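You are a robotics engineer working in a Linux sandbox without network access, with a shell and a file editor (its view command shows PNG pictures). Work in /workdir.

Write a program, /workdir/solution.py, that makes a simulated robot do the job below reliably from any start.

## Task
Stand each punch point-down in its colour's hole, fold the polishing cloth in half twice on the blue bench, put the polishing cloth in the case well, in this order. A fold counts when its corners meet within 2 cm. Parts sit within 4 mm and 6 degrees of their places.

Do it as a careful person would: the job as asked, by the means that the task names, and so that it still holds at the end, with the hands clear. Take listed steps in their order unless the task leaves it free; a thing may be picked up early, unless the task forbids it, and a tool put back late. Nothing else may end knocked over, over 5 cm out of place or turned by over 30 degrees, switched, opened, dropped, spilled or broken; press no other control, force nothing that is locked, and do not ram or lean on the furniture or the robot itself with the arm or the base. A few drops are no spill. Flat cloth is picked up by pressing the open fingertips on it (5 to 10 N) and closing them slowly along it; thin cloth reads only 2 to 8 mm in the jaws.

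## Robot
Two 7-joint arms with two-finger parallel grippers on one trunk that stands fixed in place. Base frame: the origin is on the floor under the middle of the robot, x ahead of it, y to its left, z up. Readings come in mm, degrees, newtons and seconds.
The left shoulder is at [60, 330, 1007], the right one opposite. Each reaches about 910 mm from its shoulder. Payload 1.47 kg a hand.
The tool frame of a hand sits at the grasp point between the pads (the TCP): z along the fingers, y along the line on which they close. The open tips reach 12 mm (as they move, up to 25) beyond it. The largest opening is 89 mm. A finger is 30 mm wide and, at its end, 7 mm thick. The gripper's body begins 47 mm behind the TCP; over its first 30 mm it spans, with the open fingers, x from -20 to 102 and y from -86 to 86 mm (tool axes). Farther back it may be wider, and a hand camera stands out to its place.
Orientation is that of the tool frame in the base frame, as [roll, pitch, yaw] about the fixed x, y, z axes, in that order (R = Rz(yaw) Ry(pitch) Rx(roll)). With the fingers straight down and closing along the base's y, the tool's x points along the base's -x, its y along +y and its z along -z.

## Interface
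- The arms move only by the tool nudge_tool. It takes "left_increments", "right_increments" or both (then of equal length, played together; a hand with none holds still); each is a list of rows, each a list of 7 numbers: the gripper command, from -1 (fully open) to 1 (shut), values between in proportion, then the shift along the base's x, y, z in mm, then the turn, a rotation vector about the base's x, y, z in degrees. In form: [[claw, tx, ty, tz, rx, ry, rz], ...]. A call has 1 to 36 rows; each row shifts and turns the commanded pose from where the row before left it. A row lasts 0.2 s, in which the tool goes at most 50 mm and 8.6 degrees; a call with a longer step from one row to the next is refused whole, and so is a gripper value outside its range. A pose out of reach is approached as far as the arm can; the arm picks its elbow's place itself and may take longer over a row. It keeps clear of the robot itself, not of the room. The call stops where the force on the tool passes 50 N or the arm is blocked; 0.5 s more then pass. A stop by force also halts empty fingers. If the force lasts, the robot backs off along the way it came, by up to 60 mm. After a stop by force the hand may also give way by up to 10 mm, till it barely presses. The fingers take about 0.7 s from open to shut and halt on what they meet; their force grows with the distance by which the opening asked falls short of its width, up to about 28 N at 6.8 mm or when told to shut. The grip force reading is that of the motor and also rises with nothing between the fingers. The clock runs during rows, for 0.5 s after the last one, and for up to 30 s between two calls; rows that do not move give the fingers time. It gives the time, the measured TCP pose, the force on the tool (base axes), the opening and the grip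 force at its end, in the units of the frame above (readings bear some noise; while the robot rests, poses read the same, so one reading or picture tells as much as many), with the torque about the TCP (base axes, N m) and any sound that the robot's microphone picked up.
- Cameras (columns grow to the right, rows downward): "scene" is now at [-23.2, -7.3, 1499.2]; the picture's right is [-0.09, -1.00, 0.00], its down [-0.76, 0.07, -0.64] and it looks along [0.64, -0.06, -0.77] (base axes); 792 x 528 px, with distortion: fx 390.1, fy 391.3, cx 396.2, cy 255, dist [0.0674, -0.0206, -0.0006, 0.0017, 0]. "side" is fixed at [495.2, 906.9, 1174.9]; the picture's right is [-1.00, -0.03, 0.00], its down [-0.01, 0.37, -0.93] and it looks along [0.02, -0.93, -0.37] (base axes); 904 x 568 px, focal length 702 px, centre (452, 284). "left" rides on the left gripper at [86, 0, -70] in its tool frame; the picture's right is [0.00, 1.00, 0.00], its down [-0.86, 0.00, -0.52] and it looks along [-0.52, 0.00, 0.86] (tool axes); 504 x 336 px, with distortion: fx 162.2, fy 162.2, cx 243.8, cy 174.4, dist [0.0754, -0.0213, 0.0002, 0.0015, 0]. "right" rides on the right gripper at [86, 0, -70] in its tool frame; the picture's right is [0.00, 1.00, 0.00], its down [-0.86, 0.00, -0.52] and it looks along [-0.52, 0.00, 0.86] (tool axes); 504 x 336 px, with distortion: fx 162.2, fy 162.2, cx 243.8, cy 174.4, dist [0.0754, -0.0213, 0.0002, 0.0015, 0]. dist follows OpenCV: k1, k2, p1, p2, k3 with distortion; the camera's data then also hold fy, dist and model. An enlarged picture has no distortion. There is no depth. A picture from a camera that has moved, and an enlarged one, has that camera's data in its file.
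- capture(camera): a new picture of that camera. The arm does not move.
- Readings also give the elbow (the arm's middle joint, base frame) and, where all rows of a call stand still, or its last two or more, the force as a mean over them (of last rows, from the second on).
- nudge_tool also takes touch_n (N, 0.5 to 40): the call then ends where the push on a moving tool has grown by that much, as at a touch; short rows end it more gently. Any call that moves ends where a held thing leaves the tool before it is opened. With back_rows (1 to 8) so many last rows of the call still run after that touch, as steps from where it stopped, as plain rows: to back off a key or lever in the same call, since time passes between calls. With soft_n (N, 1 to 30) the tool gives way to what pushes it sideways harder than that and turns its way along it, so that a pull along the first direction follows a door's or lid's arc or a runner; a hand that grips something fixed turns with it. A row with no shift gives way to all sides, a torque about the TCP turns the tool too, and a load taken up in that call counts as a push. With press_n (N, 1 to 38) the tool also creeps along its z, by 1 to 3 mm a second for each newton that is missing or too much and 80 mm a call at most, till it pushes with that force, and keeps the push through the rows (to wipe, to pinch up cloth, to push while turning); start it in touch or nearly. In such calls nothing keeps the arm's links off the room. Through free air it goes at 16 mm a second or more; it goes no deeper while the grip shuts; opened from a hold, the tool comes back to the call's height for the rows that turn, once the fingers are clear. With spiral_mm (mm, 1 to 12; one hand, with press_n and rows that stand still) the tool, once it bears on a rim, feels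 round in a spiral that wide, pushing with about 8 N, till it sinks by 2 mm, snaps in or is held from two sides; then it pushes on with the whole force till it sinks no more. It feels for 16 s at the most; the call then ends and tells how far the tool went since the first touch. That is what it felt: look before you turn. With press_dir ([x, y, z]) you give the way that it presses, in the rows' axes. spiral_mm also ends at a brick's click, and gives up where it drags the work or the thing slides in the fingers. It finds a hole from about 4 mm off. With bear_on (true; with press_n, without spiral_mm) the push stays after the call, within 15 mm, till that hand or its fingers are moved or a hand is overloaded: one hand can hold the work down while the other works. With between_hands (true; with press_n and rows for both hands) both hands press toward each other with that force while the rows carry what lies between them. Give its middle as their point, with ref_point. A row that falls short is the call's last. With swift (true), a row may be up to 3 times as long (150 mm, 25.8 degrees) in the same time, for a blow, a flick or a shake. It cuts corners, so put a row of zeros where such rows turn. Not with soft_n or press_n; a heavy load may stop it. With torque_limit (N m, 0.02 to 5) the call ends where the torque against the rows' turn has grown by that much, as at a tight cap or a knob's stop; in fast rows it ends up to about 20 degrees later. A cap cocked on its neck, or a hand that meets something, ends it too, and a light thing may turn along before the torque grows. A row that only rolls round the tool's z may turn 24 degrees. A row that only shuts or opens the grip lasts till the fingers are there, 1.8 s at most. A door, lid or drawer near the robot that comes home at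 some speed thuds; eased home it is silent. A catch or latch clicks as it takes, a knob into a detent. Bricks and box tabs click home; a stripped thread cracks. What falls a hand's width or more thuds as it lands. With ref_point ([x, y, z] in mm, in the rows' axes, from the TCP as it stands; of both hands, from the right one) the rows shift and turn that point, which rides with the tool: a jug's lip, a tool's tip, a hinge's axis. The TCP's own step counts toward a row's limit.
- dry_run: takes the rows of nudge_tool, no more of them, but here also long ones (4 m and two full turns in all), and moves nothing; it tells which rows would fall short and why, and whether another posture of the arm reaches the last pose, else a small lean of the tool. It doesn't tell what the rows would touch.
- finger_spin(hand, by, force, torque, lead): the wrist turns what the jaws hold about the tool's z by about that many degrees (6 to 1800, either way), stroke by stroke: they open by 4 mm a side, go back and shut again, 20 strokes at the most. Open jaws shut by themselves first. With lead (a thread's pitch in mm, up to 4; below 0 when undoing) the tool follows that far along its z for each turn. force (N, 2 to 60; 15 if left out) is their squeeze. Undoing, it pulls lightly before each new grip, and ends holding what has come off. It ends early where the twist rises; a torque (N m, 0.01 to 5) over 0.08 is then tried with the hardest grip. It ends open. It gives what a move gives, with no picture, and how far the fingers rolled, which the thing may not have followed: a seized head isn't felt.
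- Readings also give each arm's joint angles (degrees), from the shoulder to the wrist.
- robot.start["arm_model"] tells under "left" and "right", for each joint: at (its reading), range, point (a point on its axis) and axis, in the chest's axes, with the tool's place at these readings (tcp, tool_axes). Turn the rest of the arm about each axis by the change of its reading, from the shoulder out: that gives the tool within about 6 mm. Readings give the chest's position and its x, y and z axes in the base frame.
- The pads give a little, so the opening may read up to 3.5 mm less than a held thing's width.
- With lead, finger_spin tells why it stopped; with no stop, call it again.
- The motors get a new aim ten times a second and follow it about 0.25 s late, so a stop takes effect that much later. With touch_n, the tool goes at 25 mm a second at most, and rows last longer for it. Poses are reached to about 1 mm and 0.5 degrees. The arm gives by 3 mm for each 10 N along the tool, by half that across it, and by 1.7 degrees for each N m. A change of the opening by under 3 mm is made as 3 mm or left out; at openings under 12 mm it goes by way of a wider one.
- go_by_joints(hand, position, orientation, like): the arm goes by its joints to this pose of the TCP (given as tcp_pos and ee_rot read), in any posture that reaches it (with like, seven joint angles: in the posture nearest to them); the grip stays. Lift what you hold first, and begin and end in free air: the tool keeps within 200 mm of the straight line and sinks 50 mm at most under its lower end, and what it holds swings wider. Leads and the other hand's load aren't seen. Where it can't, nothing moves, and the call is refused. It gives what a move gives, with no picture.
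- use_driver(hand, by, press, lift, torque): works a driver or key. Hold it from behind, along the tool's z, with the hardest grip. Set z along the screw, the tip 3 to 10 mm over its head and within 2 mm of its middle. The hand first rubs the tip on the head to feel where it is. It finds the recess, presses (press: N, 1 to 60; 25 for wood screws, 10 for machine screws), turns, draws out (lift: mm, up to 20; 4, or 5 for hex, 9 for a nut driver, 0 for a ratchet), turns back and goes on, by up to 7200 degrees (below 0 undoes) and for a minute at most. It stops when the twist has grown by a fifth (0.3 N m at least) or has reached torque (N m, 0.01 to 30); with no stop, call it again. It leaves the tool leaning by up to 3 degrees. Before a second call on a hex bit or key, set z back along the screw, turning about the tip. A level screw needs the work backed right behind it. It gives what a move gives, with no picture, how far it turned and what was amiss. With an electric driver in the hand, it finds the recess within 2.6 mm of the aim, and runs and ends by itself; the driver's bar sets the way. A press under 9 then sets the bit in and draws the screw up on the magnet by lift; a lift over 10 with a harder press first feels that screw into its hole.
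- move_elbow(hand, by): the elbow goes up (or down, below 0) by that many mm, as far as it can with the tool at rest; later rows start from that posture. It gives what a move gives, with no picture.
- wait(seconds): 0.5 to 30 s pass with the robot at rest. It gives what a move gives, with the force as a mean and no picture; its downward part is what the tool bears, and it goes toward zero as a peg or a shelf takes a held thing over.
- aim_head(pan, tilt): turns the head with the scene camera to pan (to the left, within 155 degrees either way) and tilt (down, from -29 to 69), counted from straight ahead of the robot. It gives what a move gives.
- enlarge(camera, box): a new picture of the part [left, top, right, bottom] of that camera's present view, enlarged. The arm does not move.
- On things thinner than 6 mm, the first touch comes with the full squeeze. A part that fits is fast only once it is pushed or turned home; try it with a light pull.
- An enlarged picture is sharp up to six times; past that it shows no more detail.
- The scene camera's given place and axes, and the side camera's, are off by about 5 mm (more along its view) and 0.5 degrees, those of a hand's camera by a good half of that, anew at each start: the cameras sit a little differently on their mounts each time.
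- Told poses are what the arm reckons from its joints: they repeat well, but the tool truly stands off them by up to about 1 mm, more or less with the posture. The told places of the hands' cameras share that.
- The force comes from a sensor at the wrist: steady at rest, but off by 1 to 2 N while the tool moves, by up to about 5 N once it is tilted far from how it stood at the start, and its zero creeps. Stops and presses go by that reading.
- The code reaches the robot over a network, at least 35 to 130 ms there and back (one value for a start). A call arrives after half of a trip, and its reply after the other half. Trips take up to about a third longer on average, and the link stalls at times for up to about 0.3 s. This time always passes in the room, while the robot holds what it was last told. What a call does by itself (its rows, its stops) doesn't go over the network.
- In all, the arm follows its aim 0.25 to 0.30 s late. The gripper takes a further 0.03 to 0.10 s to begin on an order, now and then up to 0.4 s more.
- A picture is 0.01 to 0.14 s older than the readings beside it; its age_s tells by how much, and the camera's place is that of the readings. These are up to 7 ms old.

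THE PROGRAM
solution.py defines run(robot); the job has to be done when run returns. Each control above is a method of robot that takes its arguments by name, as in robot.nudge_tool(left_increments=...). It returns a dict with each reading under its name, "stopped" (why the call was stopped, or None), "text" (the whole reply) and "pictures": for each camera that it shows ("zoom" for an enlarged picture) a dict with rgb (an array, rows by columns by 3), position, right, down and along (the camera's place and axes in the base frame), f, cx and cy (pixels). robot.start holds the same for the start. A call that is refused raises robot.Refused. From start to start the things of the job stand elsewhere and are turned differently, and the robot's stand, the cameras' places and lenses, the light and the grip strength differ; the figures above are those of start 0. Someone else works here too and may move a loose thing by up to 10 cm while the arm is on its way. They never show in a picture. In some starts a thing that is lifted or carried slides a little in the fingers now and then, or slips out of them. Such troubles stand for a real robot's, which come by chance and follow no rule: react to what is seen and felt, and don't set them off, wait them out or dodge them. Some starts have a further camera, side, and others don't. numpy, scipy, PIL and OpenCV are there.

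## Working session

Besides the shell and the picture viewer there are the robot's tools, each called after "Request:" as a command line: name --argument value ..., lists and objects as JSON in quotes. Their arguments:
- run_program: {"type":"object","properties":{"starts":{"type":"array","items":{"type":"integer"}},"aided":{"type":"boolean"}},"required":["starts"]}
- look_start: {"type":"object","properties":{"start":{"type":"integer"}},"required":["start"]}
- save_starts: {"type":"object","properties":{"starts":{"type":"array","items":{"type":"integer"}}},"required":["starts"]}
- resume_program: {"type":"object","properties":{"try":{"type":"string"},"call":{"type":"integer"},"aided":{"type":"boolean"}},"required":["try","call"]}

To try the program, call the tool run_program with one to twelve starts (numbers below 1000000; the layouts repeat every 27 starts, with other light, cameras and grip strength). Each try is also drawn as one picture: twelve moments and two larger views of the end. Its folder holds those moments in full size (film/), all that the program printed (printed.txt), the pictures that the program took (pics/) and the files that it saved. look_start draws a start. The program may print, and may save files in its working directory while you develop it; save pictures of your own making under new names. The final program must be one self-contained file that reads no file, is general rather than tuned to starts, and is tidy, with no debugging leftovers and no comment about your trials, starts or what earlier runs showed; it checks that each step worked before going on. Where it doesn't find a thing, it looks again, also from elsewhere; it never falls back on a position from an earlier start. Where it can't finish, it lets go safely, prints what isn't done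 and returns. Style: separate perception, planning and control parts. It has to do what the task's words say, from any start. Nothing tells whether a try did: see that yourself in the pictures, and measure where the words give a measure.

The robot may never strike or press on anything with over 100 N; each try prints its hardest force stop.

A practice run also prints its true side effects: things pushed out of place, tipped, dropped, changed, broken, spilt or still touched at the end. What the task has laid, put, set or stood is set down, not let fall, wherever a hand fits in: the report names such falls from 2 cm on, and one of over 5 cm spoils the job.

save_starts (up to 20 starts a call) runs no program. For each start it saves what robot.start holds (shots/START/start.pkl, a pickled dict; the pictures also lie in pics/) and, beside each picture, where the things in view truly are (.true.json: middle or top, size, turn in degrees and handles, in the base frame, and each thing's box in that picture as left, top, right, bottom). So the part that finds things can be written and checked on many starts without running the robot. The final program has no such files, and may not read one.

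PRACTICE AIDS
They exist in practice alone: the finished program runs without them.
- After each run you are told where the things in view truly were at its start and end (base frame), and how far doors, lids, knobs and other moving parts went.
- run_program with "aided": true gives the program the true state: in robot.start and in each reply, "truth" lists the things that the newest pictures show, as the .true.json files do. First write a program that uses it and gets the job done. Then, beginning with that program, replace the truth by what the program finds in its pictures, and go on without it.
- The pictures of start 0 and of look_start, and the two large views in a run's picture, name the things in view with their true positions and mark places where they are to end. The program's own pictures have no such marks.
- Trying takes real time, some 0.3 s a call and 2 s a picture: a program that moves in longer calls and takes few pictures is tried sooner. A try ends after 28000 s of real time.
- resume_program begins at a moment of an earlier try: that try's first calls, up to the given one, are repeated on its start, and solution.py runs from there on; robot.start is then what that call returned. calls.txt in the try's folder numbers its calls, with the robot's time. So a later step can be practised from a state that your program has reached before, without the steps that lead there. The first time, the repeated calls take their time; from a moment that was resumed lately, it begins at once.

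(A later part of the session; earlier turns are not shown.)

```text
#164 242 cloth [431.7, 436.9] | open 0.44 top 58 d [49, 234, 256]  
#164 242 corner [540.7, 406.4] 177.6 20.6
#171 260 cloth [532.0, 338.1] | open 0.68 top 12 d [98, 289, 422]  
#171 260 flat? 0.649 [361.7, 87.3, 286.7, 285.8]
#177 272 cloth [424.6, 427.6] | open 0.68 top 12 d [98, 292, 421]  
#177 272 corner [578.2, 414.8] 171.7 11.9
#185 292 cloth [549.5, 359.6] | open 0.98 top 8 d [287, 397, 421] [1, 1, 1, 1] 
#185 292 flat? 0.955 [283.6, 286.0, 285.7, 287.4]
#207 332 cloth [550.7, 356.4] | open 1.00 top 5 d [289, 409, 422] [1, 1, 1, 1] 
#207 332 tent [552.0, 357.6] -57.1 [12.0, 13.0, 16.0, 16.0, 14.0, 5.0, 1.0, 1.0]
#216 356  hold (2.7, 19.2) (2.4, 27.7)
#225 374 cloth [598.6, 281.8] | open 0.52 top 18 d [5, 10, 293, 296, 298, 302] [1, 3, 2, 1] 
#225 374 folded? [5.7, 7.0] 0.967
#232 384 cloth [502.1, 597.1] | open 0.52 top 18 d [5, 10, 292, 296, 298, 302] [1, 3, 2, 1] 
#242 400 cloth [503.6, 595.9] | open 0.52 top 15 d [5, 8, 292, 296, 297, 301] [1, 3, 2, 1] 
#248 408 cloth [459.2, 599.6] | open 0.51 top 14 d [5, 12, 288, 292, 296, 300] [-11, -6, 2, 1] 
#248 408  offer 3.1 -0.3 [297.2, 152.2]
#250 416  hold (2.7, 28.2)
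#252 419  page 295.3 14.7 -0.3
#258 427 cloth [532.6, 598.3] | open 0.27 top 14 d [3, 5, 5, 7, 8, 11] 601,667,6 611,671,3 604,669,2 607,668,1 
#264 435 cloth [532.9, 598.4] | open 0.27 top 14 d [3, 5, 6, 7, 8, 11] 602,667,6 612,671,3 604,669,2 607,668,1 
#264 435 folded? [4.4, 4.4] 0.974
#266 438 case [692.9, -139.0] 171.9
#266 438 lay right [-162.0, -113.0]
#272 452 cloth [379.1, 220.3] | open 0.28 top 11 d [3, 5, 5, 7, 8, 11] 445,291,6 455,295,2 448,293,2 451,292,1 
#272 452  offer 1.6 0.0 [151.5, 151.8]
#278 461 cloth [377.9, 90.7] | open 0.28 top 11 d [3, 5, 6, 8, 8, 12] 443,162,6 454,166,3 446,164,2 449,163,1 
#278 461  offer -0.3 0.0 [151.5, 152.0]
#283 475  hold (6.0, 27.8)
#292 496 case [694.3, -137.0] 172.2
#294 497 cloth well [709.7, -25.0] (array([707., -27.]), -9.3) | open 0.27 top 20 d [3, 5, 8, 8, 10, 13] 782,34,12 794,31,10 791,32,9 787,31,7 [710.0, -26.0, 749.0]
#294 497 folded? [6.5, 7.0] 0.964
Done.
sim 501.3 real 1001 calls 296

start 195: the program ran to its end; ended at 486 s after 287 calls; force stops 0; side effects: none; picture: runs/075_start195/film.png
truly, at the start (base frame, mm): gift case middle [690.0, 84.0, 771.0], turned 170.0 degrees; white grip punch middle [685.0, -225.0, 802.0], turned -106.0 degrees; yellow grip punch middle [566.0, -190.0, 804.0], turned -106.0 degrees; orange grip punch middle [745.0, -243.0, 806.0], turned -106.0 degrees; red grip punch middle [626.0, -208.0, 808.0], turned -106.0 degrees; pink grip punch middle [774.0, -251.0, 810.0], turned -106.0 degrees; purple grip punch middle [536.0, -181.0, 812.0], turned -106.0 degrees; blue grip punch middle [655.0, -216.0, 814.0], turned -106.0 degrees; green grip punch middle [715.0, -234.0, 816.0], turned -106.0 degrees; black grip punch middle [596.0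, -199.0, 818.0], turned -106.0 degrees; polishing cloth middle [549.0, 434.0, 755.0], its own corners [[576.0, 501.0, 741.0], [627.0, 430.0, 741.0], [592.0, 311.0, 741.0], [461.0, 472.0, 741.0]], 38% lying open; blue bench top [755.0, 200.0, 740.0], turned -90.0 degrees; case well top [693.0, 103.0, 746.0], turned 170.0 degrees
truly, at the end (base frame, mm): gift case middle [690.0, 84.0, 771.0], turned 170.0 degrees; white grip punch middle [795.0, -30.0, 802.0], turned -120.0 degrees; yellow grip punch middle [765.0, -25.0, 804.0], turned -112.0 degrees; orange grip punch middle [735.0, -19.0, 806.0], turned -120.0 degrees; red grip punch middle [704.0, -14.0, 808.0], turned -120.0 degrees; pink grip punch middle [674.0, -8.0, 810.0], turned -111.0 degrees; purple grip punch middle [643.0, -3.0, 812.0], turned -113.0 degrees; blue grip punch middle [612.0, 2.0, 814.0], turned -97.0 degrees; green grip punch middle [582.0, 8.0, 816.0], turned -97.0 degrees; black grip punch middle [551.0, 14.0, 818.0], turned -75.0 degrees; polishing cloth middle [695.0, 105.0, 749.0], its own corners [[780.0, 160.0, 749.0], [775.0, 160.0, 747.0], [772.0, 160.0, 752.0], [778.0, 156.0, 751.0]], 27% lying open; blue bench top [755.0, 200.0, 740.0], turned -90.0 degrees; case well top [693.0, 103.0, 746.0], turned 170.0 degrees
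#8 12 case [672.1, -3.1] 169.8
#14 22 mount left [3.0, -1.1, 1.8, 0.3, 0.3, -0.1]
#22 34 case [675.1, -7.3] 170.0
#28 43 mount right [0.1, 1.6, 0.2, -0.2, -0.2, 0.3]
#34 51 rack [654.1, -216.5] -16.6 9
#112 160 rack [654.4, -216.0] -16.8 3
#152 222 case [673.1, -7.4] 169.8
#157 229 cloth [534.6, 419.8] | open 0.38 top 52 d [87, 191, 208]  
#157 229 flat? 0.361 [176.2, 188.4, 137.3, 142.1]
#163 240 cloth [418.0, 503.7] | open 0.41 top 41 d [73, 169, 203]  
#163 240 corner [530.9, 458.9] 168.8 1.8
#171 259 cloth [552.3, 417.1] | open 0.71 top 16 d [206, 307, 418]  
#171 259 flat? 0.682 [292.5, 202.3, 244.2, 289.0]
#177 271 cloth [447.6, 493.9] | open 0.71 top 18 d [200, 295, 410]  
#177 271 corner [598.7, 518.7] 190.6 4.7
#184 289 cloth [551.2, 429.9] | open 0.98 top 6 d [289, 400, 422] [1, 1, 1, 1] 
#184 289 flat? 0.953 [284.7, 284.9, 285.3, 288.1]
#206 330 cloth [555.7, 431.5] | open 1.00 top 4 d [293, 411, 422] [1, 1, 1, 1] 
#206 330 tent [557.6, 431.6] -56.7 [33.0, 32.0, 34.0, 37.0, 35.0, 23.0, 17.0, 16.0]
#215 355  hold (2.3, 22.9) (2.3, 27.6)
#224 374 cloth [589.4, 376.5] | open 0.52 top 17 d [3, 5, 289, 291, 292, 294] [2, 1, 1, 3] 
#224 374 folded? [2.8, 6.8] 0.969
#230 383 cloth [502.7, 596.4] | open 0.52 top 17 d [3, 5, 294, 297, 297, 300] [2, 1, 1, 3] 
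#240 399 cloth [505.2, 595.4] | open 0.52 top 16 d [4, 4, 293, 295, 296, 298] [2, 1, 1, 3] 
#246 407 cloth [459.0, 599.3] | open 0.51 top 14 d [4, 5, 287, 290, 290, 293] [2, 1, -13, -11] 
#246 407  offer 3.8 -0.3 [289.7, 151.1]
#248 415  hold (2.8, 27.6)
#250 418  page 293.2 15.5 0.2
#256 427 cloth [535.1, 598.5] | open 0.27 top 17 d [3, 6, 7, 8, 8, 10] 607,671,2 610,670,1 603,666,7 611,667,6 
#262 435 cloth [535.6, 598.5] | open 0.27 top 14 d [3, 6, 7, 7, 8, 9] 607,671,2 610,670,1 604,666,7 611,667,6 
#262 435 folded? [2.1, 3.5] 0.974
#264 439 case [673.1, -7.1] 169.8
#264 439 lay left [-162.0, -113.0]
#270 450 cloth [379.9, 597.9] | open 0.27 top 13 d [3, 5, 6, 8, 8, 10] 450,671,2 453,670,1 446,666,7 454,668,6 
#270 450  offer 2.4 -0.5 [151.5, 150.1]
#273 459  hold (5.3, 28.0)
#283 482 case [673.2, -7.5] 169.8
#285 483 cloth well [693.2, 103.7] (array([692., 103.]), -12.0) | open 0.27 top 19 d [5, 5, 6, 6, 7, 9] 780,160,9 775,160,7 772,160,12 778,156,11 [695.0, 105.0, 749.0]
#285 483 folded? [5.6, 6.0] 0.969
Done.
sim 485.9 real 1010 calls 287

start 200: the program ran to its end; ended at 651 s after 354 calls; force stops 0; side effects: none; picture: runs/075_start200/film.png
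truly, at the start (base frame, mm): gift case middle [682.0, -45.0, 771.0], turned -19.0 degrees; white grip punch middle [537.0, -319.0, 802.0], turned -79.0 degrees; yellow grip punch middle [415.0, -343.0, 804.0], turned -79.0 degrees; orange grip punch middle [598.0, -307.0, 806.0], turned -79.0 degrees; red grip punch middle [476.0, -331.0, 808.0], turned -79.0 degrees; pink grip punch middle [628.0, -300.0, 810.0], turned -79.0 degrees; purple grip punch middle [385.0, -350.0, 812.0], turned -79.0 degrees; blue grip punch middle [507.0, -325.0, 814.0], turned -79.0 degrees; green grip punch middle [567.0, -313.0, 816.0], turned -79.0 degrees; black grip punch middle [446.0, -337.0, 818.0], turned -79.0 degrees; polishing cloth middle [444.0, 318.0, 754.0], its own corners [[483.0, 384.0, 741.0], [532.0, 310.0, 741.0], [490.0, 206.0, 741.0], [294.0, 366.0, 741.0]], 42% lying open; blue bench top [655.0, 50.0, 740.0], turned -90.0 degrees; case well top [676.0, -63.0, 746.0], turned -19.0 degrees; tempering block middle [507.0, -325.0, 771.0], turned 11.0 degrees
truly, at the end (base frame, mm): gift case middle [682.0, -45.0, 771.0], turned -19.0 degrees; white grip punch middle [596.0, 85.0, 802.0], turned -74.0 degrees; yellow grip punch middle [625.0, 74.0, 804.0], turned -66.0 degrees; orange grip punch middle [654.0, 64.0, 806.0], turned -73.0 degrees; red grip punch middle [683.0, 54.0, 808.0], turned 160.0 degrees; pink grip punch middle [713.0, 44.0, 810.0], turned -108.0 degrees; purple grip punch middle [743.0, 34.0, 812.0], turned -68.0 degrees; blue grip punch middle [772.0, 24.0, 814.0], turned -94.0 degrees; green grip punch middle [800.0, 14.0, 816.0], turned -64.0 degrees; black grip punch middle [830.0, 4.0, 818.0], turned -59.0 degrees; polishing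 cloth middle [681.0, -63.0, 750.0], its own corners [[736.0, -147.0, 751.0], [730.0, -147.0, 754.0], [721.0, -147.0, 747.0], [730.0, -150.0, 748.0]], 28% lying open; blue bench top [655.0, 50.0, 740.0], turned -90.0 degrees; case well top [676.0, -63.0, 746.0], turned -19.0 degrees; tempering block middle [507.0, -325.0, 771.0], turned 11.0 degrees
2 258 lies [true [494.0, -505.0, 746.0] tilt 90] red [533.4, -458.1, 748.7] [-6.5, -7.6, -0.2] True
#153 258  stand Hold(pitch=82.0, offset=27.7, depth=0, inset=7.9) [474.7, -331.1] -75.1 6.0
#155 266  lower [-0.9, -0.2, 0.0] [0.0, 0.0, 0.3]
#157 270  took 11.6
#158 276  upright [true [474.0, -331.0, 876.0] tilt 0] red
#160 280  tap 0 50.4 [0.9, 0.0, 0.4]
#167 292 rack [505.7, -325.3] 11.1 4
#219 383 case [713.3, 44.1] 341.1
#224 389 cloth [425.0, 309.7] | open 0.42 top 50 d [89, 244, 253]  
#224 389 flat? 0.409 [200.6, 218.4, 154.6, 131.1]
#230 399 cloth [331.6, 494.9] | open 0.44 top 38 d [90, 247, 290]  
#230 399 corner [445.8, 474.9] 184.6 3.6
#237 418 cloth [448.1, 405.3] | open 0.66 top 16 d [149, 293, 418]  
#237 418 flat? 0.629 [284.8, 152.9, 286.6, 288.2]
#243 431 cloth [337.5, 483.2] | open 0.67 top 23 d [141, 290, 404]  
#243 431 corner [470.0, 522.2] 195.4 5.5
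#250 449 cloth [450.0, 398.7] | open 0.97 top 8 d [287, 394, 421] [3, 1, 5, 1] 
#250 449 flat? 0.945 [284.3, 283.7, 286.8, 287.3]
#272 490 cloth [451.3, 398.8] | open 1.00 top 5 d [293, 408, 422] [4, 1, 1, 1] 
#272 490 tent [453.9, 398.9] -50.4 [8.0, 9.0, 13.0, 17.0, 15.0, 5.0, 0.0, 0.0]
#281 515  hold (2.4, 21.2) (2.7, 15.3)
#290 533 cloth [483.0, 359.4] | open 0.52 top 18 d [7, 8, 290, 294, 297, 301] [5, 1, 1, 2] 
#290 533 folded? [5.4, 5.7] 0.963
#296 543 cloth [402.3, 598.6] | open 0.51 top 18 d [7, 7, 292, 296, 298, 302] [5, 1, 1, 3] 
#306 560 cloth [406.1, 597.0] | open 0.52 top 14 d [6, 7, 291, 295, 296, 300] [5, 1, 1, 3] 
#313 570 cloth [360.0, 600.0] | open 0.51 top 13 d [7, 8, 288, 293, 294, 299] [5, 1, -8, -7] 
#313 570  offer 4.3 0.1 [295.0, 151.5]
#315 577  hold (2.7, 20.7)
#317 580  page 292.1 13.2 -0.7
#323 589 cloth [432.9, 600.0] | open 0.27 top 17 d [4, 4, 6, 9, 11, 13] 504,669,4 507,668,1 496,672,6 507,671,6 
#329 598 cloth [433.0, 600.1] | open 0.27 top 16 d [4, 4, 5, 8, 11, 12] 503,670,2 506,668,1 496,672,6 507,671,4 
#329 598 folded? [4.0, 5.1] 0.975
#331 601 case [713.3, 43.9] 341.1
#331 601 lay left [155.0, -113.0]
#337 614 cloth [282.1, 598.9] | open 0.29 top 11 d [4, 5, 5, 8, 11, 12] 351,670,2 354,668,1 344,672,6 355,672,4 
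#337 614  offer 3.0 0.0 [151.3, 152.0]
#340 622  hold (5.7, 20.7)
#350 646 case [713.2, 44.1] 341.1
#352 647 cloth well [676.5, -62.8] (array([679., -60.]), -2.4) | open 0.28 top 21 d [7, 7, 7, 10, 11, 16] 736,-147,11 730,-147,14 721,-147,7 730,-150,8 [681.0, -63.0, 750.0]
#352 647 folded? [9.6, 10.4] 0.959
Done.
sim 650.5 real 1252 calls 354

start 202: the program ran to its end; ended at 477 s after 281 calls; force stops 0; side effects: none; picture: runs/075_start202/film.png
truly, at the start (base frame, mm): gift case middle [618.0, -22.0, 771.0], turned -153.0 degrees; white grip punch middle [628.0, -340.0, 802.0], turned -105.0 degrees; yellow grip punch middle [508.0, -308.0, 804.0], turned -105.0 degrees; orange grip punch middle [688.0, -356.0, 806.0], turned -105.0 degrees; red grip punch middle [568.0, -324.0, 808.0], turned -105.0 degrees; pink grip punch middle [718.0, -364.0, 810.0], turned -105.0 degrees; purple grip punch middle [479.0, -300.0, 812.0], turned -105.0 degrees; blue grip punch middle [598.0, -332.0, 814.0], turned -105.0 degrees; green grip punch middle [658.0, -348.0, 816.0], turned -105.0 degrees; black grip punch middle [538.0, -316.0, 818.0], turned -105.0 degrees; polishing cloth middle [495.0, 351.0, 756.0], its own corners [[502.0, 414.0, 741.0], [569.0, 338.0, 778.0], [574.0, 257.0, 741.0], [359.0, 352.0, 741.0]], 38% lying open; blue bench top [755.0, 100.0, 740.0], turned -90.0 degrees; case well top [610.0, -5.0, 746.0], turned -153.0 degrees; tempering block middle [598.0, -332.0, 771.0], turned -15.0 degrees
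truly, at the end (base frame, mm): gift case middle [618.0, -22.0, 771.0], turned -153.0 degrees; white grip punch middle [772.0, -48.0, 802.0], turned -73.0 degrees; yellow grip punch middle [744.0, -63.0, 804.0], turned -82.0 degrees; orange grip punch middle [716.0, -77.0, 806.0], turned -72.0 degrees; red grip punch middle [689.0, -92.0, 808.0], turned -82.0 degrees; pink grip punch middle [662.0, -105.0, 810.0], turned -81.0 degrees; purple grip punch middle [634.0, -120.0, 812.0], turned -90.0 degrees; blue grip punch middle [607.0, -134.0, 814.0], turned -80.0 degrees; green grip punch middle [579.0, -149.0, 816.0], turned -80.0 degrees; black grip punch middle [552.0, -163.0, 818.0], turned -90.0 degrees; polishing cloth middle [611.0, -6.0, 749.0], its own corners [[643.0, 92.0, 749.0], [639.0, 86.0, 747.0], [635.0, 83.0, 752.0], [644.0, 91.0, 751.0]], 28% lying open; blue bench top [755.0, 100.0, 740.0], turned -90.0 degrees; case well top [609.0, -5.0, 746.0], turned -153.0 degrees
#8 12 case [665.3, -107.5] 207.1
#14 23 mount left [-0.7, 5.0, -3.6, -0.2, 0.1, -0.1]
#22 33 case [662.8, -105.4] 207.5
#28 44 mount right [-0.4, 0.5, 0.9, 0.0, 0.0, 0.2]
#34 52 rack [598.3, -331.7] -15.0 9
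#146 212 case [662.2, -106.2] 207.3
#151 218 cloth [485.1, 337.1] | open 0.38 top 57 d [89, 214, 235]  
#151 218 flat? 0.374 [208.6, 196.9, 143.3, 135.3]
#158 229 cloth [421.7, 424.1] | open 0.38 top 59 d [75, 222, 232]  
#158 229 corner [533.6, 407.6] 195.2 21.0
#165 247 cloth [551.9, 365.1] | open 0.54 top 21 d [116, 292, 401]  
#165 247 flat? 0.519 [363.4, 279.4, 273.7, 50.4]
#171 258 cloth [395.9, 427.5] | open 0.55 top 18 d [124, 289, 398]  
#171 258 corner [533.7, 433.2] 184.9 7.6
#178 276 cloth [550.4, 362.2] | open 0.97 top 8 d [289, 397, 424] [1, 1, 1, 1] 
#178 276 flat? 0.955 [285.9, 285.6, 283.0, 287.7]
#200 315 cloth [553.8, 361.2] | open 1.00 top 5 d [291, 409, 424] [1, 1, 1, 1] 
#200 315 tent [556.0, 362.2] -57.1 [14.0, 14.0, 17.0, 17.0, 16.0, 7.0, 3.0, 2.0]
#209 346  hold (3.0, 19.7) (3.0, 9.2)
#218 365 cloth [601.0, 283.5] | open 0.51 top 19 d [6, 16, 297, 298, 298, 298] [1, 1, 1, 1] 
#218 365 folded? [5.7, 6.6] 0.962
#224 375 cloth [503.4, 601.7] | open 0.51 top 19 d [7, 17, 297, 298, 298, 298] [1, 1, 1, 1] 
#234 390 cloth [505.8, 597.9] | open 0.50 top 19 d [6, 15, 293, 295, 295, 296] [2, 1, 1, 1] 
#240 399 cloth [454.4, 597.9] | open 0.51 top 19 d [6, 14, 290, 292, 293, 294] [2, 1, -11, -9] 
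#240 399  offer 0.8 -0.1 [295.8, 152.2]
#242 406  hold (3.0, 19.6)
#244 409  page 291.4 17.5 1.2
#250 418 cloth [527.6, 596.9] | open 0.27 top 28 d [1, 6, 7, 10, 13, 14] 601,670,3 600,664,1 593,659,6 600,670,4 
#256 426 cloth [529.1, 596.2] | open 0.28 top 19 d [2, 6, 8, 10, 14, 14] 602,669,3 601,663,1 594,658,6 601,670,4 
#256 426 folded? [2.5, 5.0] 0.975
#258 430 case [662.5, -106.3] 207.4
#258 430 lay left [-162.0, -113.0]
#265 441 cloth [381.2, 597.5] | open 0.27 top 18 d [2, 7, 8, 9, 14, 14] 454,671,3 452,665,1 446,660,6 453,672,4 
#265 441  offer 3.3 0.0 [150.5, 152.0]
#268 450  hold (5.9, 20.0)
#277 472 case [662.1, -106.8] 207.4
#279 473 cloth well [610.1, -6.5] (array([610.,  -8.]), -12.3) | open 0.28 top 21 d [2, 7, 7, 8, 12, 12] 643,92,9 639,86,7 635,83,12 644,91,11 [611.0, -6.0, 749.0]
#279 473 folded? [5.8, 9.8] 0.959
Done.
sim 476.8 real 884 calls 281

start 203: the program ran to its end; ended at 497 s after 285 calls; force stops 0; side effects: none; picture: runs/075_start203/film.png
truly, at the start (base frame, mm): gift case middle [624.0, -90.0, 771.0], turned -47.0 degrees; white grip punch middle [628.0, -417.0, 802.0], turned -112.0 degrees; yellow grip punch middle [514.0, -370.0, 804.0], turned -112.0 degrees; orange grip punch middle [686.0, -440.0, 806.0], turned -112.0 degrees; red grip punch middle [571.0, -393.0, 808.0], turned -112.0 degrees; pink grip punch middle [715.0, -451.0, 810.0], turned -112.0 degrees; purple grip punch middle [485.0, -358.0, 812.0], turned -112.0 degrees; blue grip punch middle [600.0, -405.0, 814.0], turned -112.0 degrees; green grip punch middle [657.0, -428.0, 816.0], turned -112.0 degrees; black grip punch middle [542.0, -382.0, 818.0], turned -112.0 degrees; polishing cloth middle [402.0, 262.0, 758.0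], its own corners [[421.0, 325.0, 741.0], [490.0, 266.0, 741.0], [453.0, 147.0, 741.0], [271.0, 290.0, 740.0]], 37% lying open; blue bench top [705.0, 50.0, 740.0], turned -90.0 degrees; case well top [610.0, -103.0, 746.0], turned -47.0 degrees
truly, at the end (base frame, mm): gift case middle [624.0, -90.0, 771.0], turned -47.0 degrees; white grip punch middle [609.0, 65.0, 802.0], turned -125.0 degrees; yellow grip punch middle [630.0, 42.0, 804.0], turned -132.0 degrees; orange grip punch middle [651.0, 20.0, 806.0], turned -118.0 degrees; red grip punch middle [672.0, -4.0, 808.0], turned -125.0 degrees; pink grip punch middle [693.0, -26.0, 810.0], turned -107.0 degrees; purple grip punch middle [714.0, -49.0, 812.0], turned -135.0 degrees; blue grip punch middle [736.0, -72.0, 814.0], turned -107.0 degrees; green grip punch middle [756.0, -95.0, 816.0], turned -115.0 degrees; black grip punch middle [778.0, -117.0, 818.0], turned -70.0 degrees; polishing cloth middle [610.0, -101.0, 750.0], its own corners [[613.0, -203.0, 748.0], [609.0, -201.0, 754.0], [603.0, -192.0, 747.0], [609.0, -199.0, 748.0]], 28% lying open; blue bench top [705.0, 50.0, 740.0], turned -90.0 degrees; case well top [610.0, -103.0, 746.0], turned -47.0 degrees
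4 53 rack [599.4, -405.3] -22.0 9
#146 232 case [693.8, -25.0] 313.0
#151 239 cloth [387.9, 244.8] | open 0.37 top 59 d [91, 220, 231]  
#151 239 flat? 0.347 [200.8, 194.2, 143.8, 130.0]
#157 249 cloth [355.5, 454.6] | open 0.39 top 44 d [80, 235, 235]  
#157 249 corner [476.8, 451.0] 193.1 2.8
#164 266 cloth [503.7, 391.9] | open 0.60 top 21 d [164, 295, 416]  
#164 266 flat? 0.564 [288.1, 161.9, 216.8, 288.4]
#170 278 cloth [361.9, 460.1] | open 0.59 top 17 d [164, 290, 413]  
#170 278 corner [494.3, 474.0] 182.4 7.2
#177 295 cloth [497.2, 384.9] | open 0.98 top 6 d [288, 397, 421] [6, 5, 1, 1] 
#177 295 flat? 0.951 [286.8, 283.6, 283.1, 288.1]
#199 332 cloth [499.9, 385.2] | open 1.00 top 5 d [289, 411, 420] [4, 5, 1, 1] 
#199 332 tent [502.9, 385.8] -55.6 [12.0, 13.0, 16.0, 16.0, 14.0, 4.0, 0.0, 0.0]
#208 355  hold (2.2, 28.2) (2.2, 28.1)
#217 373 cloth [549.7, 309.9] | open 0.52 top 18 d [4, 6, 296, 297, 297, 298] [5, 1, 1, 2] 
#217 373 folded? [5.7, 3.2] 0.963
#223 384 cloth [451.2, 601.7] | open 0.51 top 19 d [6, 7, 297, 297, 298, 298] [5, 1, 1, 2] 
#233 400 cloth [452.5, 600.1] | open 0.51 top 15 d [4, 7, 295, 295, 297, 297] [5, 1, 1, 3] 
#239 408 cloth [408.3, 599.5] | open 0.51 top 16 d [5, 6, 291, 292, 292, 294] [5, 1, -13, -10] 
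#239 408  offer 2.4 0.2 [287.5, 152.1]
#241 416  hold (3.0, 28.1)
#243 419  page 292.1 18.0 0.3
#249 428 cloth [478.0, 598.7] | open 0.27 top 18 d [5, 5, 6, 9, 11, 12] 551,670,3 552,666,1 541,667,6 545,669,5 
#255 436 cloth [478.7, 597.6] | open 0.27 top 16 d [3, 4, 6, 6, 9, 10] 550,671,2 550,668,1 542,667,6 545,669,4 
#255 436 folded? [-0.9, 3.9] 0.970
#257 441 case [694.1, -25.2] 313.0
#257 441 lay left [162.0, -113.0]
#264 453 cloth [327.7, 601.1] | open 0.26 top 11 d [3, 5, 6, 7, 11, 11] 396,673,2 396,670,1 386,670,6 390,672,4 
#264 453  offer -2.3 0.0 [140.1, 150.5]
#267 462  hold (5.5, 28.3)
#276 485 travel short left [10.2, 22.6, -49.9] ['left hand out of reach, approached as far as the arm can: row 9 (row 9: the arm is stretched; short by 5.0 mm and 6.0 degrees)']
#277 486 travel short left [10.3, 23.0, -50.4] ['left hand out of reach, approached as far as the arm can: row 1 (row 1: the arm is stretched; short by 7.0 mm and 7.0 degrees)']
#281 493 case [694.0, -25.2] 313.0
#283 494 cloth well [611.3, -102.2] (array([611., -97.]), -9.6) | open 0.28 top 22 d [6, 6, 7, 9, 13, 15] 613,-203,8 609,-201,14 603,-192,7 609,-199,8 [610.0, -101.0, 750.0]
#283 494 folded? [4.2, 7.8] 0.968
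Done.
sim 496.9 real 992 calls 285

start 206: the program ran to its end; ended at 519 s after 292 calls; force stops 0; side effects: none; picture: runs/075_start206/film.png
truly, at the start (base frame, mm): gift case middle [741.0, -128.0, 771.0], turned 45.0 degrees; white grip punch middle [619.0, -390.0, 802.0], turned -92.0 degrees; yellow grip punch middle [495.0, -386.0, 804.0], turned -92.0 degrees; orange grip punch middle [681.0, -392.0, 806.0], turned -92.0 degrees; red grip punch middle [557.0, -388.0, 808.0], turned -92.0 degrees; pink grip punch middle [712.0, -393.0, 810.0], turned -92.0 degrees; purple grip punch middle [464.0, -385.0, 812.0], turned -92.0 degrees; blue grip punch middle [588.0, -389.0, 814.0], turned -92.0 degrees; green grip punch middle [650.0, -391.0, 816.0], turned -92.0 degrees; black grip punch middle [526.0, -387.0, 818.0], turned -92.0 degrees; polishing cloth middle [546.0, 232.0, 758.0], its own corners [[581.0, 288.0, 741.0], [625.0, 205.0, 741.0], [599.0, 117.0, 741.0], [446.0, 296.0, 741.0]], 36% lying open; blue bench top [755.0, 50.0, 740.0], turned -90.0 degrees; case well top [754.0, -141.0, 746.0], turned 45.0 degrees; tempering block middle [588.0, -389.0, 771.0], turned -2.0 degrees
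truly, at the end (base frame, mm): gift case middle [741.0, -128.0, 771.0], turned 45.0 degrees; white grip punch middle [587.0, -149.0, 802.0], turned -67.0 degrees; yellow grip punch middle [608.0, -127.0, 804.0], turned -57.0 degrees; orange grip punch middle [630.0, -105.0, 806.0], turned -67.0 degrees; red grip punch middle [653.0, -83.0, 808.0], turned -57.0 degrees; pink grip punch middle [674.0, -62.0, 810.0], turned -67.0 degrees; purple grip punch middle [696.0, -40.0, 812.0], turned -58.0 degrees; blue grip punch middle [718.0, -17.0, 814.0], turned -68.0 degrees; green grip punch middle [740.0, 4.0, 816.0], turned -67.0 degrees; black grip punch middle [762.0, 26.0, 818.0], turned -60.0 degrees; polishing cloth middle [755.0, -145.0, 750.0], its own corners [[854.0, -137.0, 751.0], [853.0, -141.0, 754.0], [851.0, -151.0, 747.0], [856.0, -144.0, 748.0]], 27% lying open; blue bench top [755.0, 50.0, 740.0], turned -90.0 degrees; case well top [754.0, -141.0, 746.0], turned 45.0 degrees
#8 13 case [673.1, -61.2] 44.4
#14 23 mount left [-1.2, -0.8, -2.3, 0.1, 0.0, -0.3]
#22 34 case [670.4, -62.5] 44.8
#28 45 mount right [0.1, -3.2, -0.6, 0.0, -0.0, -0.2]
#34 53 rack [587.5, -389.2] -1.6 9
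#91 146 case [673.3, -61.5] 45.1
#151 234 case [675.7, -61.2] 44.6
#156 242 cloth [538.6, 220.4] | open 0.36 top 59 d [92, 201, 235]  
#156 242 flat? 0.348 [206.9, 167.7, 141.0, 135.9]
#162 252 cloth [424.7, 433.7] | open 0.36 top 39 d [54, 209, 210]  
#162 252 corner [531.6, 419.4] 197.3 6.2
#169 270 cloth [551.5, 361.4] | open 0.69 top 15 d [213, 297, 419]  
#169 270 flat? 0.648 [290.7, 209.1, 219.9, 289.3]
#175 282 cloth [434.7, 429.1] | open 0.68 top 15 d [214, 294, 412]  
#175 282 corner [585.8, 442.7] 183.1 4.5
#182 300 cloth [550.4, 359.0] | open 0.98 top 9 d [287, 399, 422] [1, 1, 1, 1] 
#182 300 flat? 0.950 [284.8, 284.0, 283.2, 289.9]
#204 341 cloth [550.6, 358.3] | open 1.00 top 4 d [292, 412, 423] [1, 1, 1, 1] 
#204 341 tent [552.9, 358.7] -57.1 [13.0, 13.0, 16.0, 16.0, 14.0, 6.0, 2.0, 1.0]
#213 367  hold (2.7, 17.7) (2.3, 17.8)
#222 386 cloth [598.3, 281.3] | open 0.52 top 18 d [5, 6, 294, 297, 298, 301] [1, 1, 1, 3] 
#222 386 folded? [5.4, 5.3] 0.963
#228 396 cloth [503.5, 599.6] | open 0.52 top 17 d [5, 8, 294, 297, 299, 302] [1, 1, 1, 3] 
#238 412 cloth [505.4, 599.0] | open 0.52 top 14 d [3, 6, 293, 295, 297, 299] [2, 1, 1, 3] 
#244 421 cloth [459.6, 600.7] | open 0.51 top 14 d [5, 7, 289, 292, 293, 296] [2, 1, -12, -10] 
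#244 421  offer 3.5 -0.5 [291.6, 150.3]
#246 430  hold (2.7, 27.2)
#248 432  page 293.7 15.5 0.1
#254 442 cloth [534.1, 598.5] | open 0.28 top 17 d [2, 5, 5, 6, 6, 7] 605,669,2 607,668,1 604,667,6 611,668,4 
#260 450 cloth [534.6, 598.6] | open 0.28 top 11 d [2, 4, 5, 6, 7, 7] 605,669,2 607,668,1 605,667,6 612,668,4 
#260 450 folded? [2.3, 6.6] 0.974
#262 454 case [675.2, -61.5] 44.7
#262 454 lay right [162.0, -113.0]
#268 468 cloth [381.6, 189.4] | open 0.28 top 10 d [3, 5, 5, 5, 6, 7] 449,264,2 451,262,1 449,261,6 455,263,4 
#268 468  offer 1.2 0.0 [154.3, 150.2]
#274 477 cloth [380.4, 90.7] | open 0.28 top 10 d [2, 5, 5, 6, 6, 7] 448,165,2 450,164,1 447,163,6 454,164,4 
#274 477  offer 0.2 0.5 [154.3, 150.4]
#279 492  hold (5.1, 27.2)
#288 513 case [673.5, -61.4] 45.2
#290 514 cloth well [753.7, -141.1] (array([ 750., -146.]), -10.1) | open 0.27 top 21 d [5, 7, 8, 9, 12, 15] 854,-137,11 853,-141,14 851,-151,7 856,-144,8 [755.0, -145.0, 750.0]
#290 514 folded? [8.4, 9.6] 0.960
Done.
sim 518.9 real 1038 calls 292

start 208: the program ran to its end; ended at 491 s after 283 calls; force stops 0; side effects: none; picture: runs/075_start208/film.png
truly, at the start (base frame, mm): gift case middle [571.0, 83.0, 771.0], turned 8.0 degrees; white grip punch middle [508.0, -221.0, 802.0], turned -83.0 degrees; yellow grip punch middle [385.0, -236.0, 804.0], turned -83.0 degrees; orange grip punch middle [569.0, -213.0, 806.0], turned -83.0 degrees; red grip punch middle [446.0, -228.0, 808.0], turned -83.0 degrees; pink grip punch middle [600.0, -210.0, 810.0], turned -83.0 degrees; purple grip punch middle [354.0, -240.0, 812.0], turned -83.0 degrees; blue grip punch middle [477.0, -225.0, 814.0], turned -83.0 degrees; green grip punch middle [539.0, -217.0, 816.0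], turned -83.0 degrees; black grip punch middle [416.0, -232.0, 818.0], turned -83.0 degrees; polishing cloth middle [519.0, 358.0, 756.0], its own corners [[518.0, 440.0, 741.0], [608.0, 388.0, 742.0], [606.0, 273.0, 741.0], [386.0, 326.0, 741.0]], 38% lying open; blue bench top [705.0, 150.0, 740.0], turned -90.0 degrees; case well top [574.0, 65.0, 746.0], turned 8.0 degrees; tempering block middle [477.0, -225.0, 771.0], turned 7.0 degrees
truly, at the end (base frame, mm): gift case middle [571.0, 83.0, 771.0], turned 8.0 degrees; white grip punch middle [435.0, 159.0, 802.0], turned -71.0 degrees; yellow grip punch middle [465.0, 163.0, 804.0], turned -74.0 degrees; orange grip punch middle [496.0, 167.0, 806.0], turned -70.0 degrees; red grip punch middle [527.0, 172.0, 808.0], turned -73.0 degrees; pink grip punch middle [557.0, 176.0, 810.0], turned -66.0 degrees; purple grip punch middle [588.0, 181.0, 812.0], turned -70.0 degrees; blue grip punch middle [619.0, 186.0, 814.0], turned -64.0 degrees; green grip punch middle [649.0, 190.0, 816.0], turned -52.0 degrees; black grip punch middle [680.0, 195.0, 818.0], turned -62.0 degrees; polishing cloth middle [580.0, 65.0, 750.0], its own corners [[665.0, 12.0, 749.0], [662.0, 11.0, 752.0], [655.0, 9.0, 747.0], [661.0, 10.0, 748.0]], 27% lying open; blue bench top [705.0, 150.0, 740.0], turned -90.0 degrees; case well top [574.0, 65.0, 746.0], turned 8.0 degrees
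#8 12 case [556.4, 175.3] 8.5
#14 23 mount left [-0.8, -0.2, -2.3, -0.0, -0.1, -0.0]
#22 34 case [555.0, 177.5] 8.2
#28 44 mount right [0.0, -2.1, 1.3, 0.2, 0.1, -0.0]
#34 51 rack [476.4, -224.2] 7.0 9
#103 162 rack [476.5, -224.2] 6.8 4
#155 245 case [557.5, 176.9] 8.5
#160 251 cloth [511.3, 345.3] | open 0.38 top 54 d [104, 226, 230]  
#160 251 flat? 0.371 [131.8, 197.0, 122.8, 185.1]
#166 261 cloth [352.0, 504.7] | open 0.38 top 44 d [63, 221, 261]  
#166 261 corner [462.3, 493.9] 190.6 3.6
#173 278 cloth [496.3, 428.6] | open 0.63 top 14 d [171, 296, 417]  
#173 278 flat? 0.595 [286.7, 171.8, 229.0, 287.8]
#179 291 cloth [362.1, 498.7] | open 0.63 top 16 d [173, 293, 413]  
#179 291 corner [494.5, 507.9] 184.1 4.2
#186 308 cloth [501.5, 437.4] | open 0.98 top 7 d [286, 396, 420] [6, 1, 1, 1] 
#186 308 flat? 0.945 [284.8, 282.8, 283.1, 287.9]
#203 340 cloth [504.0, 439.3] | open 0.98 top 5 d [290, 402, 422] [5, 1, 1, 1] 
#203 340 tent [506.1, 439.4] -59.0 [31.0, 30.0, 32.0, 36.0, 34.0, 19.0, 12.0, 10.0]
#211 362  hold (2.9, 13.1) (2.5, 19.9)
#220 379 cloth [536.1, 379.9] | open 0.51 top 19 d [6, 7, 296, 297, 300, 301] [6, 1, 1, 3] 
#220 379 folded? [4.3, 5.0] 0.959
#226 388 cloth [451.5, 597.0] | open 0.51 top 19 d [7, 8, 295, 297, 299, 301] [6, 1, 1, 3] 
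#236 404 cloth [453.7, 594.8] | open 0.52 top 16 d [4, 7, 294, 296, 298, 300] [6, 1, 1, 3] 
#242 414 cloth [407.0, 600.9] | open 0.51 top 16 d [5, 7, 291, 294, 295, 298] [6, 1, -8, -7] 
#242 414  offer 3.7 0.1 [299.4, 151.7]
#244 422  hold (2.9, 19.9)
#246 425  page 293.2 13.7 -1.7
#252 435 cloth [479.1, 600.7] | open 0.27 top 16 d [1, 5, 5, 7, 7, 10] 553,671,4 556,669,1 548,668,7 554,671,5 
#258 443 cloth [480.0, 600.6] | open 0.27 top 16 d [2, 4, 5, 6, 6, 9] 553,671,3 556,669,1 549,668,6 554,671,5 
#258 443 folded? [1.6, 3.2] 0.973
#260 446 case [557.1, 176.6] 8.5
#260 446 lay left [162.0, -113.0]
#266 458 cloth [329.3, 598.5] | open 0.27 top 14 d [2, 4, 5, 6, 6, 9] 401,671,3 404,669,1 397,668,6 402,671,5 
#266 458  offer 2.2 0.0 [148.0, 150.0]
#269 466  hold (6.5, 20.4)
#279 488 case [557.1, 177.1] 8.5
#281 489 cloth well [573.8, 65.4] (array([575.,  68.]), -7.3) | open 0.27 top 21 d [4, 4, 5, 6, 9, 11] 665,12,9 662,11,12 655,9,7 661,10,8 [580.0, 65.0, 750.0]
#281 489 folded? [6.1, 8.6] 0.971
Done.
sim 491.4 real 880 calls 283

start 210: the program ran to its end; ended at 67 s after 51 calls; force stops 0; side effects: none; picture: runs/075_start210/film.png
truly, at the start (base frame, mm): gift case middle [616.0, -22.0, 771.0], turned 134.0 degrees; white grip punch middle [636.0, -292.0, 802.0], turned -86.0 degrees; yellow grip punch middle [512.0, -302.0, 804.0], turned -86.0 degrees; orange grip punch middle [698.0, -288.0, 806.0], turned -86.0 degrees; red grip punch middle [574.0, -297.0, 808.0], turned -86.0 degrees; pink grip punch middle [729.0, -285.0, 810.0], turned -86.0 degrees; purple grip punch middle [481.0, -304.0, 812.0], turned -86.0 degrees; blue grip punch middle [605.0, -295.0, 814.0], turned -86.0 degrees; green grip punch middle [667.0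, -290.0, 816.0], turned -86.0 degrees; black grip punch middle [543.0, -299.0, 818.0], turned -86.0 degrees; polishing cloth middle [542.0, 345.0, 756.0], its own corners [[575.0, 407.0, 741.0], [622.0, 341.0, 741.0], [567.0, 210.0, 741.0], [467.0, 394.0, 741.0]], 39% lying open; blue bench top [755.0, 150.0, 740.0], turned -90.0 degrees; case well top [630.0, -9.0, 746.0], turned 134.0 degrees
truly, at the end (base frame, mm): gift case middle [616.0, -22.0, 771.0], turned 134.0 degrees; white grip punch middle [636.0, -292.0, 802.0], turned -86.0 degrees; yellow grip punch middle [512.0, -302.0, 804.0], turned -86.0 degrees; orange grip punch middle [698.0, -288.0, 806.0], turned -86.0 degrees; red grip punch middle [574.0, -297.0, 808.0], turned -86.0 degrees; pink grip punch middle [729.0, -285.0, 810.0], turned -86.0 degrees; purple grip punch middle [481.0, -304.0, 812.0], turned -86.0 degrees; blue grip punch middle [605.0, -295.0, 814.0], turned -86.0 degrees; green grip punch middle [667.0, -290.0, 816.0], turned -86.0 degrees; black grip punch middle [543.0, -299.0, 818.0], turned -86.0 degrees; polishing cloth middle [542.0, 345.0, 756.0], its own corners [[575.0, 407.0, 741.0], [622.0, 341.0, 741.0], [567.0, 210.0, 741.0], [467.0, 394.0, 741.0]], 39% lying open; blue bench top [755.0, 150.0, 740.0], turned -90.0 degrees; case well top [630.0, -9.0, 746.0], turned 134.0 degrees
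#8 13 case [549.1, -88.5] 134.0
#14 24 mount left [-1.4, 0.7, -1.9, -0.2, -0.1, 0.0]
Trouble: the case is nowhere to be seen
Not done: the white punch is not in its hole; the yellow punch is not in its hole; the orange punch is not in its hole; the red punch is not in its hole; the pink punch is not in its hole; the purple punch is not in its hole; the blue punch is not in its hole; the green punch is not in its hole; the black punch is not in its hole; the cloth does not lie folded in the well
sim 67.4 real 112 calls 51

start 211: the program ran to its end; ended at 487 s after 295 calls; force stops 0; side effects: none; picture: runs/075_start211/film.png
truly, at the start (base frame, mm): gift case middle [612.0, -59.0, 771.0], turned 169.0 degrees; white grip punch middle [635.0, -317.0, 802.0], turned -72.0 degrees; yellow grip punch middle [516.0, -354.0, 804.0], turned -72.0 degrees; orange grip punch middle [694.0, -298.0, 806.0], turned -72.0 degrees; red grip punch middle [576.0, -336.0, 808.0], turned -72.0 degrees; pink grip punch middle [723.0, -289.0, 810.0], turned -72.0 degrees; purple grip punch middle [487.0, -364.0, 812.0], turned -72.0 degrees; blue grip punch middle [605.0, -326.0, 814.0], turned -72.0 degrees; green grip punch middle [664.0, -307.0, 816.0], turned -72.0 degrees; black grip punch middle [546.0, -345.0, 818.0], turned -72.0 degrees; polishing cloth middle [512.0, 340.0, 757.0], its own corners [[541.0, 395.0, 741.0], [592.0, 323.0, 741.0], [553.0, 214.0, 741.0], [430.0, 397.0, 741.0]], 37% lying open; blue bench top [755.0, 100.0, 740.0], turned -90.0 degrees; case well top [616.0, -40.0, 746.0], turned 169.0 degrees; tempering block middle [605.0, -326.0, 771.0], turned 18.0 degrees
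truly, at the end (base frame, mm): gift case middle [612.0, -59.0, 771.0], turned 169.0 degrees; white grip punch middle [717.0, -174.0, 802.0], turned -74.0 degrees; yellow grip punch middle [686.0, -168.0, 804.0], turned -58.0 degrees; orange grip punch middle [656.0, -162.0, 806.0], turned -68.0 degrees; red grip punch middle [626.0, -157.0, 808.0], turned -58.0 degrees; pink grip punch middle [594.0, -151.0, 810.0], turned -68.0 degrees; purple grip punch middle [564.0, -145.0, 812.0], turned -59.0 degrees; blue grip punch middle [534.0, -140.0, 814.0], turned -59.0 degrees; green grip punch middle [503.0, -134.0, 816.0], turned -59.0 degrees; black grip punch middle [473.0, -128.0, 818.0], turned -44.0 degrees; polishing cloth middle [618.0, -37.0, 749.0], its own corners [[694.0, 21.0, 752.0], [705.0, 15.0, 749.0], [702.0, 18.0, 749.0], [699.0, 18.0, 747.0]], 28% lying open; blue bench top [755.0, 100.0, 740.0], turned -90.0 degrees; case well top [616.0, -40.0, 746.0], turned 169.0 degrees
unt left [0.8, 0.9, -5.8, -0.2, 0.3, -0.0]
#22 31 case [594.4, -152.3] 169.3
#28 42 mount right [0.4, -0.8, 4.7, 0.0, 0.0, -0.0]
#34 50 rack [604.4, -326.3] 17.6 9
#146 205 case [594.9, -149.9] 169.5
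#151 211 cloth [501.8, 331.5] | open 0.37 top 57 d [88, 181, 220]  
#151 211 flat? 0.358 [193.5, 171.4, 115.8, 165.9]
#158 222 cloth [426.1, 433.0] | open 0.47 top 57 d [48, 214, 236]  
#158 222 corner [554.3, 433.8] 192.2 5.5
#165 239 cloth [568.7, 420.6] | open 0.72 top 25 d [117, 292, 390]  
#165 239 flat? 0.708 [243.3, 288.0, 181.5, 294.6]
#171 248 cloth [458.7, 435.2] | open 0.75 top 19 d [118, 295, 386]  
#171 248 corner [623.6, 480.9] 201.8 5.0
#178 266 cloth [549.5, 366.7] | open 0.66 top 25 d [171, 295, 414]  
#178 266 flat? 0.627 [289.8, 241.2, 170.2, 288.7]
#184 277 cloth [409.6, 430.3] | open 0.64 top 28 d [150, 293, 402]  
#184 277 corner [551.8, 473.2] 196.4 3.9
#191 294 cloth [545.9, 356.5] | open 0.99 top 8 d [289, 399, 424] [1, 1, 1, 1] 
#191 294 flat? 0.958 [285.6, 285.9, 289.4, 289.0]
#213 330 cloth [545.4, 354.9] | open 1.00 top 5 d [289, 410, 424] [1, 1, 1, 1] 
#213 330 tent [547.3, 354.9] -55.5 [10.0, 11.0, 14.0, 16.0, 14.0, 6.0, 2.0, 1.0]
#222 356  hold (2.8, 21.2) (2.4, 20.9)
#231 371 cloth [584.6, 298.0] | open 0.53 top 14 d [6, 6, 292, 298, 298, 303] [1, 3, 4, 4] 
#231 371 folded? [4.9, 7.2] 0.963
#237 381 cloth [500.5, 596.6] | open 0.52 top 12 d [6, 6, 293, 298, 299, 304] [1, 3, 4, 4] 
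#247 397 cloth [503.1, 597.1] | open 0.53 top 6 d [5, 5, 292, 296, 297, 301] [1, 3, 4, 4] 
#254 406 cloth [458.9, 598.8] | open 0.52 top 7 d [6, 8, 287, 293, 294, 300] [-11, -8, 4, 4] 
#254 406  offer 4.1 -0.5 [296.5, 150.4]
#256 413  hold (2.4, 21.0)
#258 416  page 293.9 13.6 -0.3
#264 426 cloth [527.7, 597.4] | open 0.27 top 18 d [2, 5, 5, 10, 14, 15] 593,668,6 606,665,3 602,667,2 607,665,1 
#270 434 cloth [528.1, 598.3] | open 0.27 top 16 d [3, 3, 5, 10, 13, 14] 592,669,6 606,667,3 601,669,2 604,668,1 
#270 434 folded? [2.1, 3.9] 0.967
#272 438 case [595.0, -149.9] 169.5
#272 438 lay left [-162.0, -113.0]
#278 450 cloth [377.7, 597.4] | open 0.26 top 15 d [2, 3, 4, 9, 12, 13] 441,670,6 453,668,3 449,669,2 452,669,1 
#278 450  offer -0.1 -0.1 [150.0, 150.0]
#281 460  hold (6.8, 21.1)
#291 483 case [594.9, -150.1] 169.5
#293 484 cloth well [615.4, -39.0] (array([616., -38.]), -13.6) | open 0.28 top 20 d [4, 4, 7, 8, 9, 13] 694,21,12 705,15,9 702,18,9 699,18,7 [618.0, -37.0, 749.0]
#293 484 folded? [5.2, 6.3] 0.961
Done.
sim 487.2 real 1033 calls 295

start 213: the program ran to its end; ended at 514 s after 292 calls; force stops 0; side effects: none; picture: runs/075_start213/film.png
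truly, at the start (base frame, mm): gift case middle [610.0, -115.0, 771.0], turned -24.0 degrees; white grip punch middle [650.0, -374.0, 802.0], turned -85.0 degrees; yellow grip punch middle [527.0, -384.0, 804.0], turned -85.0 degrees; orange grip punch middle [712.0, -368.0, 806.0], turned -85.0 degrees; red grip punch middle [589.0, -379.0, 808.0], turned -85.0 degrees; pink grip punch middle [743.0, -366.0, 810.0], turned -85.0 degrees; purple grip punch middle [496.0, -386.0, 812.0], turned -85.0 degrees; blue grip punch middle [620.0, -376.0, 814.0], turned -85.0 degrees; green grip punch middle [681.0, -371.0, 816.0], turned -85.0 degrees; black grip punch middle [558.0, -381.0, 818.0], turned -85.0 degrees; polishing cloth middle [484.0, 274.0, 757.0], its own corners [[504.0, 336.0, 741.0], [562.0, 279.0, 741.0], [539.0, 152.0, 741.0], [378.0, 323.0, 741.0]], 36% lying open; blue bench top [755.0, 50.0, 740.0], turned -90.0 degrees; case well top [602.0, -133.0, 746.0], turned -24.0 degrees
truly, at the end (base frame, mm): gift case middle [610.0, -115.0, 771.0], turned -24.0 degrees; white grip punch middle [536.0, 21.0, 802.0], turned -87.0 degrees; yellow grip punch middle [564.0, 9.0, 804.0], turned -88.0 degrees; orange grip punch middle [592.0, -4.0, 806.0], turned -89.0 degrees; red grip punch middle [620.0, -17.0, 808.0], turned -89.0 degrees; pink grip punch middle [649.0, -29.0, 810.0], turned -81.0 degrees; purple grip punch middle [677.0, -42.0, 812.0], turned -80.0 degrees; blue grip punch middle [705.0, -55.0, 814.0], turned -92.0 degrees; green grip punch middle [734.0, -67.0, 816.0], turned -81.0 degrees; black grip punch middle [761.0, -80.0, 818.0], turned -70.0 degrees; polishing cloth middle [606.0, -135.0, 750.0], its own corners [[649.0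, -226.0, 750.0], [644.0, -225.0, 752.0], [638.0, -224.0, 747.0], [646.0, -225.0, 748.0]], 27% lying open; blue bench top [755.0, 50.0, 740.0], turned -90.0 degrees; case well top [602.0, -132.0, 746.0], turned -24.0 degrees
#8 12 case [647.1, -32.2] 335.7
#14 22 mount left [-0.5, -0.2, -5.1, -0.1, -0.1, 0.2]
#22 32 case [647.4, -25.0] 336.4
#28 42 mount right [2.4, 0.1, -0.3, -0.0, -0.0, -0.1]
#34 50 rack [620.2, -375.0] 5.3 9
#88 132 rack [619.7, -375.3] 5.1 5
#97 147 case [647.9, -26.7] 336.4
#157 240 case [651.2, -28.8] 335.8
#162 247 cloth [472.9, 256.2] | open 0.36 top 55 d [81, 189, 235]  
#162 247 flat? 0.354 [227.7, 166.9, 138.5, 145.3]
#168 257 cloth [398.0, 431.0] | open 0.42 top 66 d [66, 216, 220]  
#168 257 corner [528.0, 424.2] 192.1 5.5
#175 276 cloth [547.5, 354.4] | open 0.68 top 16 d [155, 295, 420]  
#175 276 flat? 0.643 [287.8, 155.6, 285.3, 286.7]
#181 288 cloth [439.1, 420.1] | open 0.69 top 22 d [153, 293, 415]  
#181 288 corner [576.6, 451.9] 193.0 1.8
#188 306 cloth [546.9, 360.9] | open 0.98 top 8 d [287, 398, 420] [4, 1, 1, 1] 
#188 306 flat? 0.951 [284.0, 285.0, 284.9, 289.2]
#210 347 cloth [546.8, 361.4] | open 1.00 top 5 d [292, 411, 420] [1, 1, 1, 1] 
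#210 347 tent [548.9, 361.7] -57.4 [13.0, 13.0, 17.0, 16.0, 15.0, 6.0, 2.0, 1.0]
#219 378  hold (2.4, 20.1) (2.8, 13.9)
#228 396 cloth [594.0, 289.4] | open 0.50 top 22 d [8, 38, 286, 289, 290, 292] [1, 1, 1, 1] 
#228 396 folded? [1.1, 4.1] 0.940
#234 406 cloth [502.5, 597.9] | open 0.49 top 22 d [7, 37, 288, 289, 289, 289] [1, 1, 1, 1] 
#244 422 cloth [503.1, 595.1] | open 0.48 top 18 d [6, 37, 287, 288, 288, 288] [1, 1, 1, 1] 
#250 430 cloth [453.6, 599.8] | open 0.50 top 16 d [6, 41, 276, 276, 286, 287] [1, 1, -18, -8] 
#250 430  offer 3.6 -0.5 [288.2, 150.2]
#252 438  hold (2.8, 27.8)
#254 440  page 288.5 17.7 1.0
#260 450 cloth [526.6, 597.2] | open 0.28 top 19 d [5, 5, 6, 12, 14, 15] 597,671,2 598,666,1 590,671,12 602,668,4 
#266 458 cloth [527.2, 598.0] | open 0.28 top 19 d [5, 5, 6, 11, 14, 14] 597,671,2 598,666,1 590,671,11 602,668,4 
#266 458 folded? [3.5, 5.0] 0.972
#268 463 case [649.5, -29.1] 335.6
#268 463 lay left [162.0, -113.0]
#275 476 cloth [380.1, 598.6] | open 0.28 top 18 d [5, 5, 6, 11, 13, 14] 450,673,2 451,668,1 443,674,10 455,670,4 
#275 476  offer 2.7 -0.0 [153.0, 150.5]
#278 484  hold (5.6, 27.7)
#288 508 case [649.4, -29.6] 335.5
#290 509 cloth well [602.6, -132.4] (array([ 604., -130.]), -8.2) | open 0.27 top 20 d [4, 4, 5, 8, 8, 12] 649,-226,10 644,-225,12 638,-224,7 646,-225,8 [606.0, -135.0, 750.0]
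#290 509 folded? [4.7, 8.2] 0.973
Done.
sim 513.5 real 932 calls 292
```

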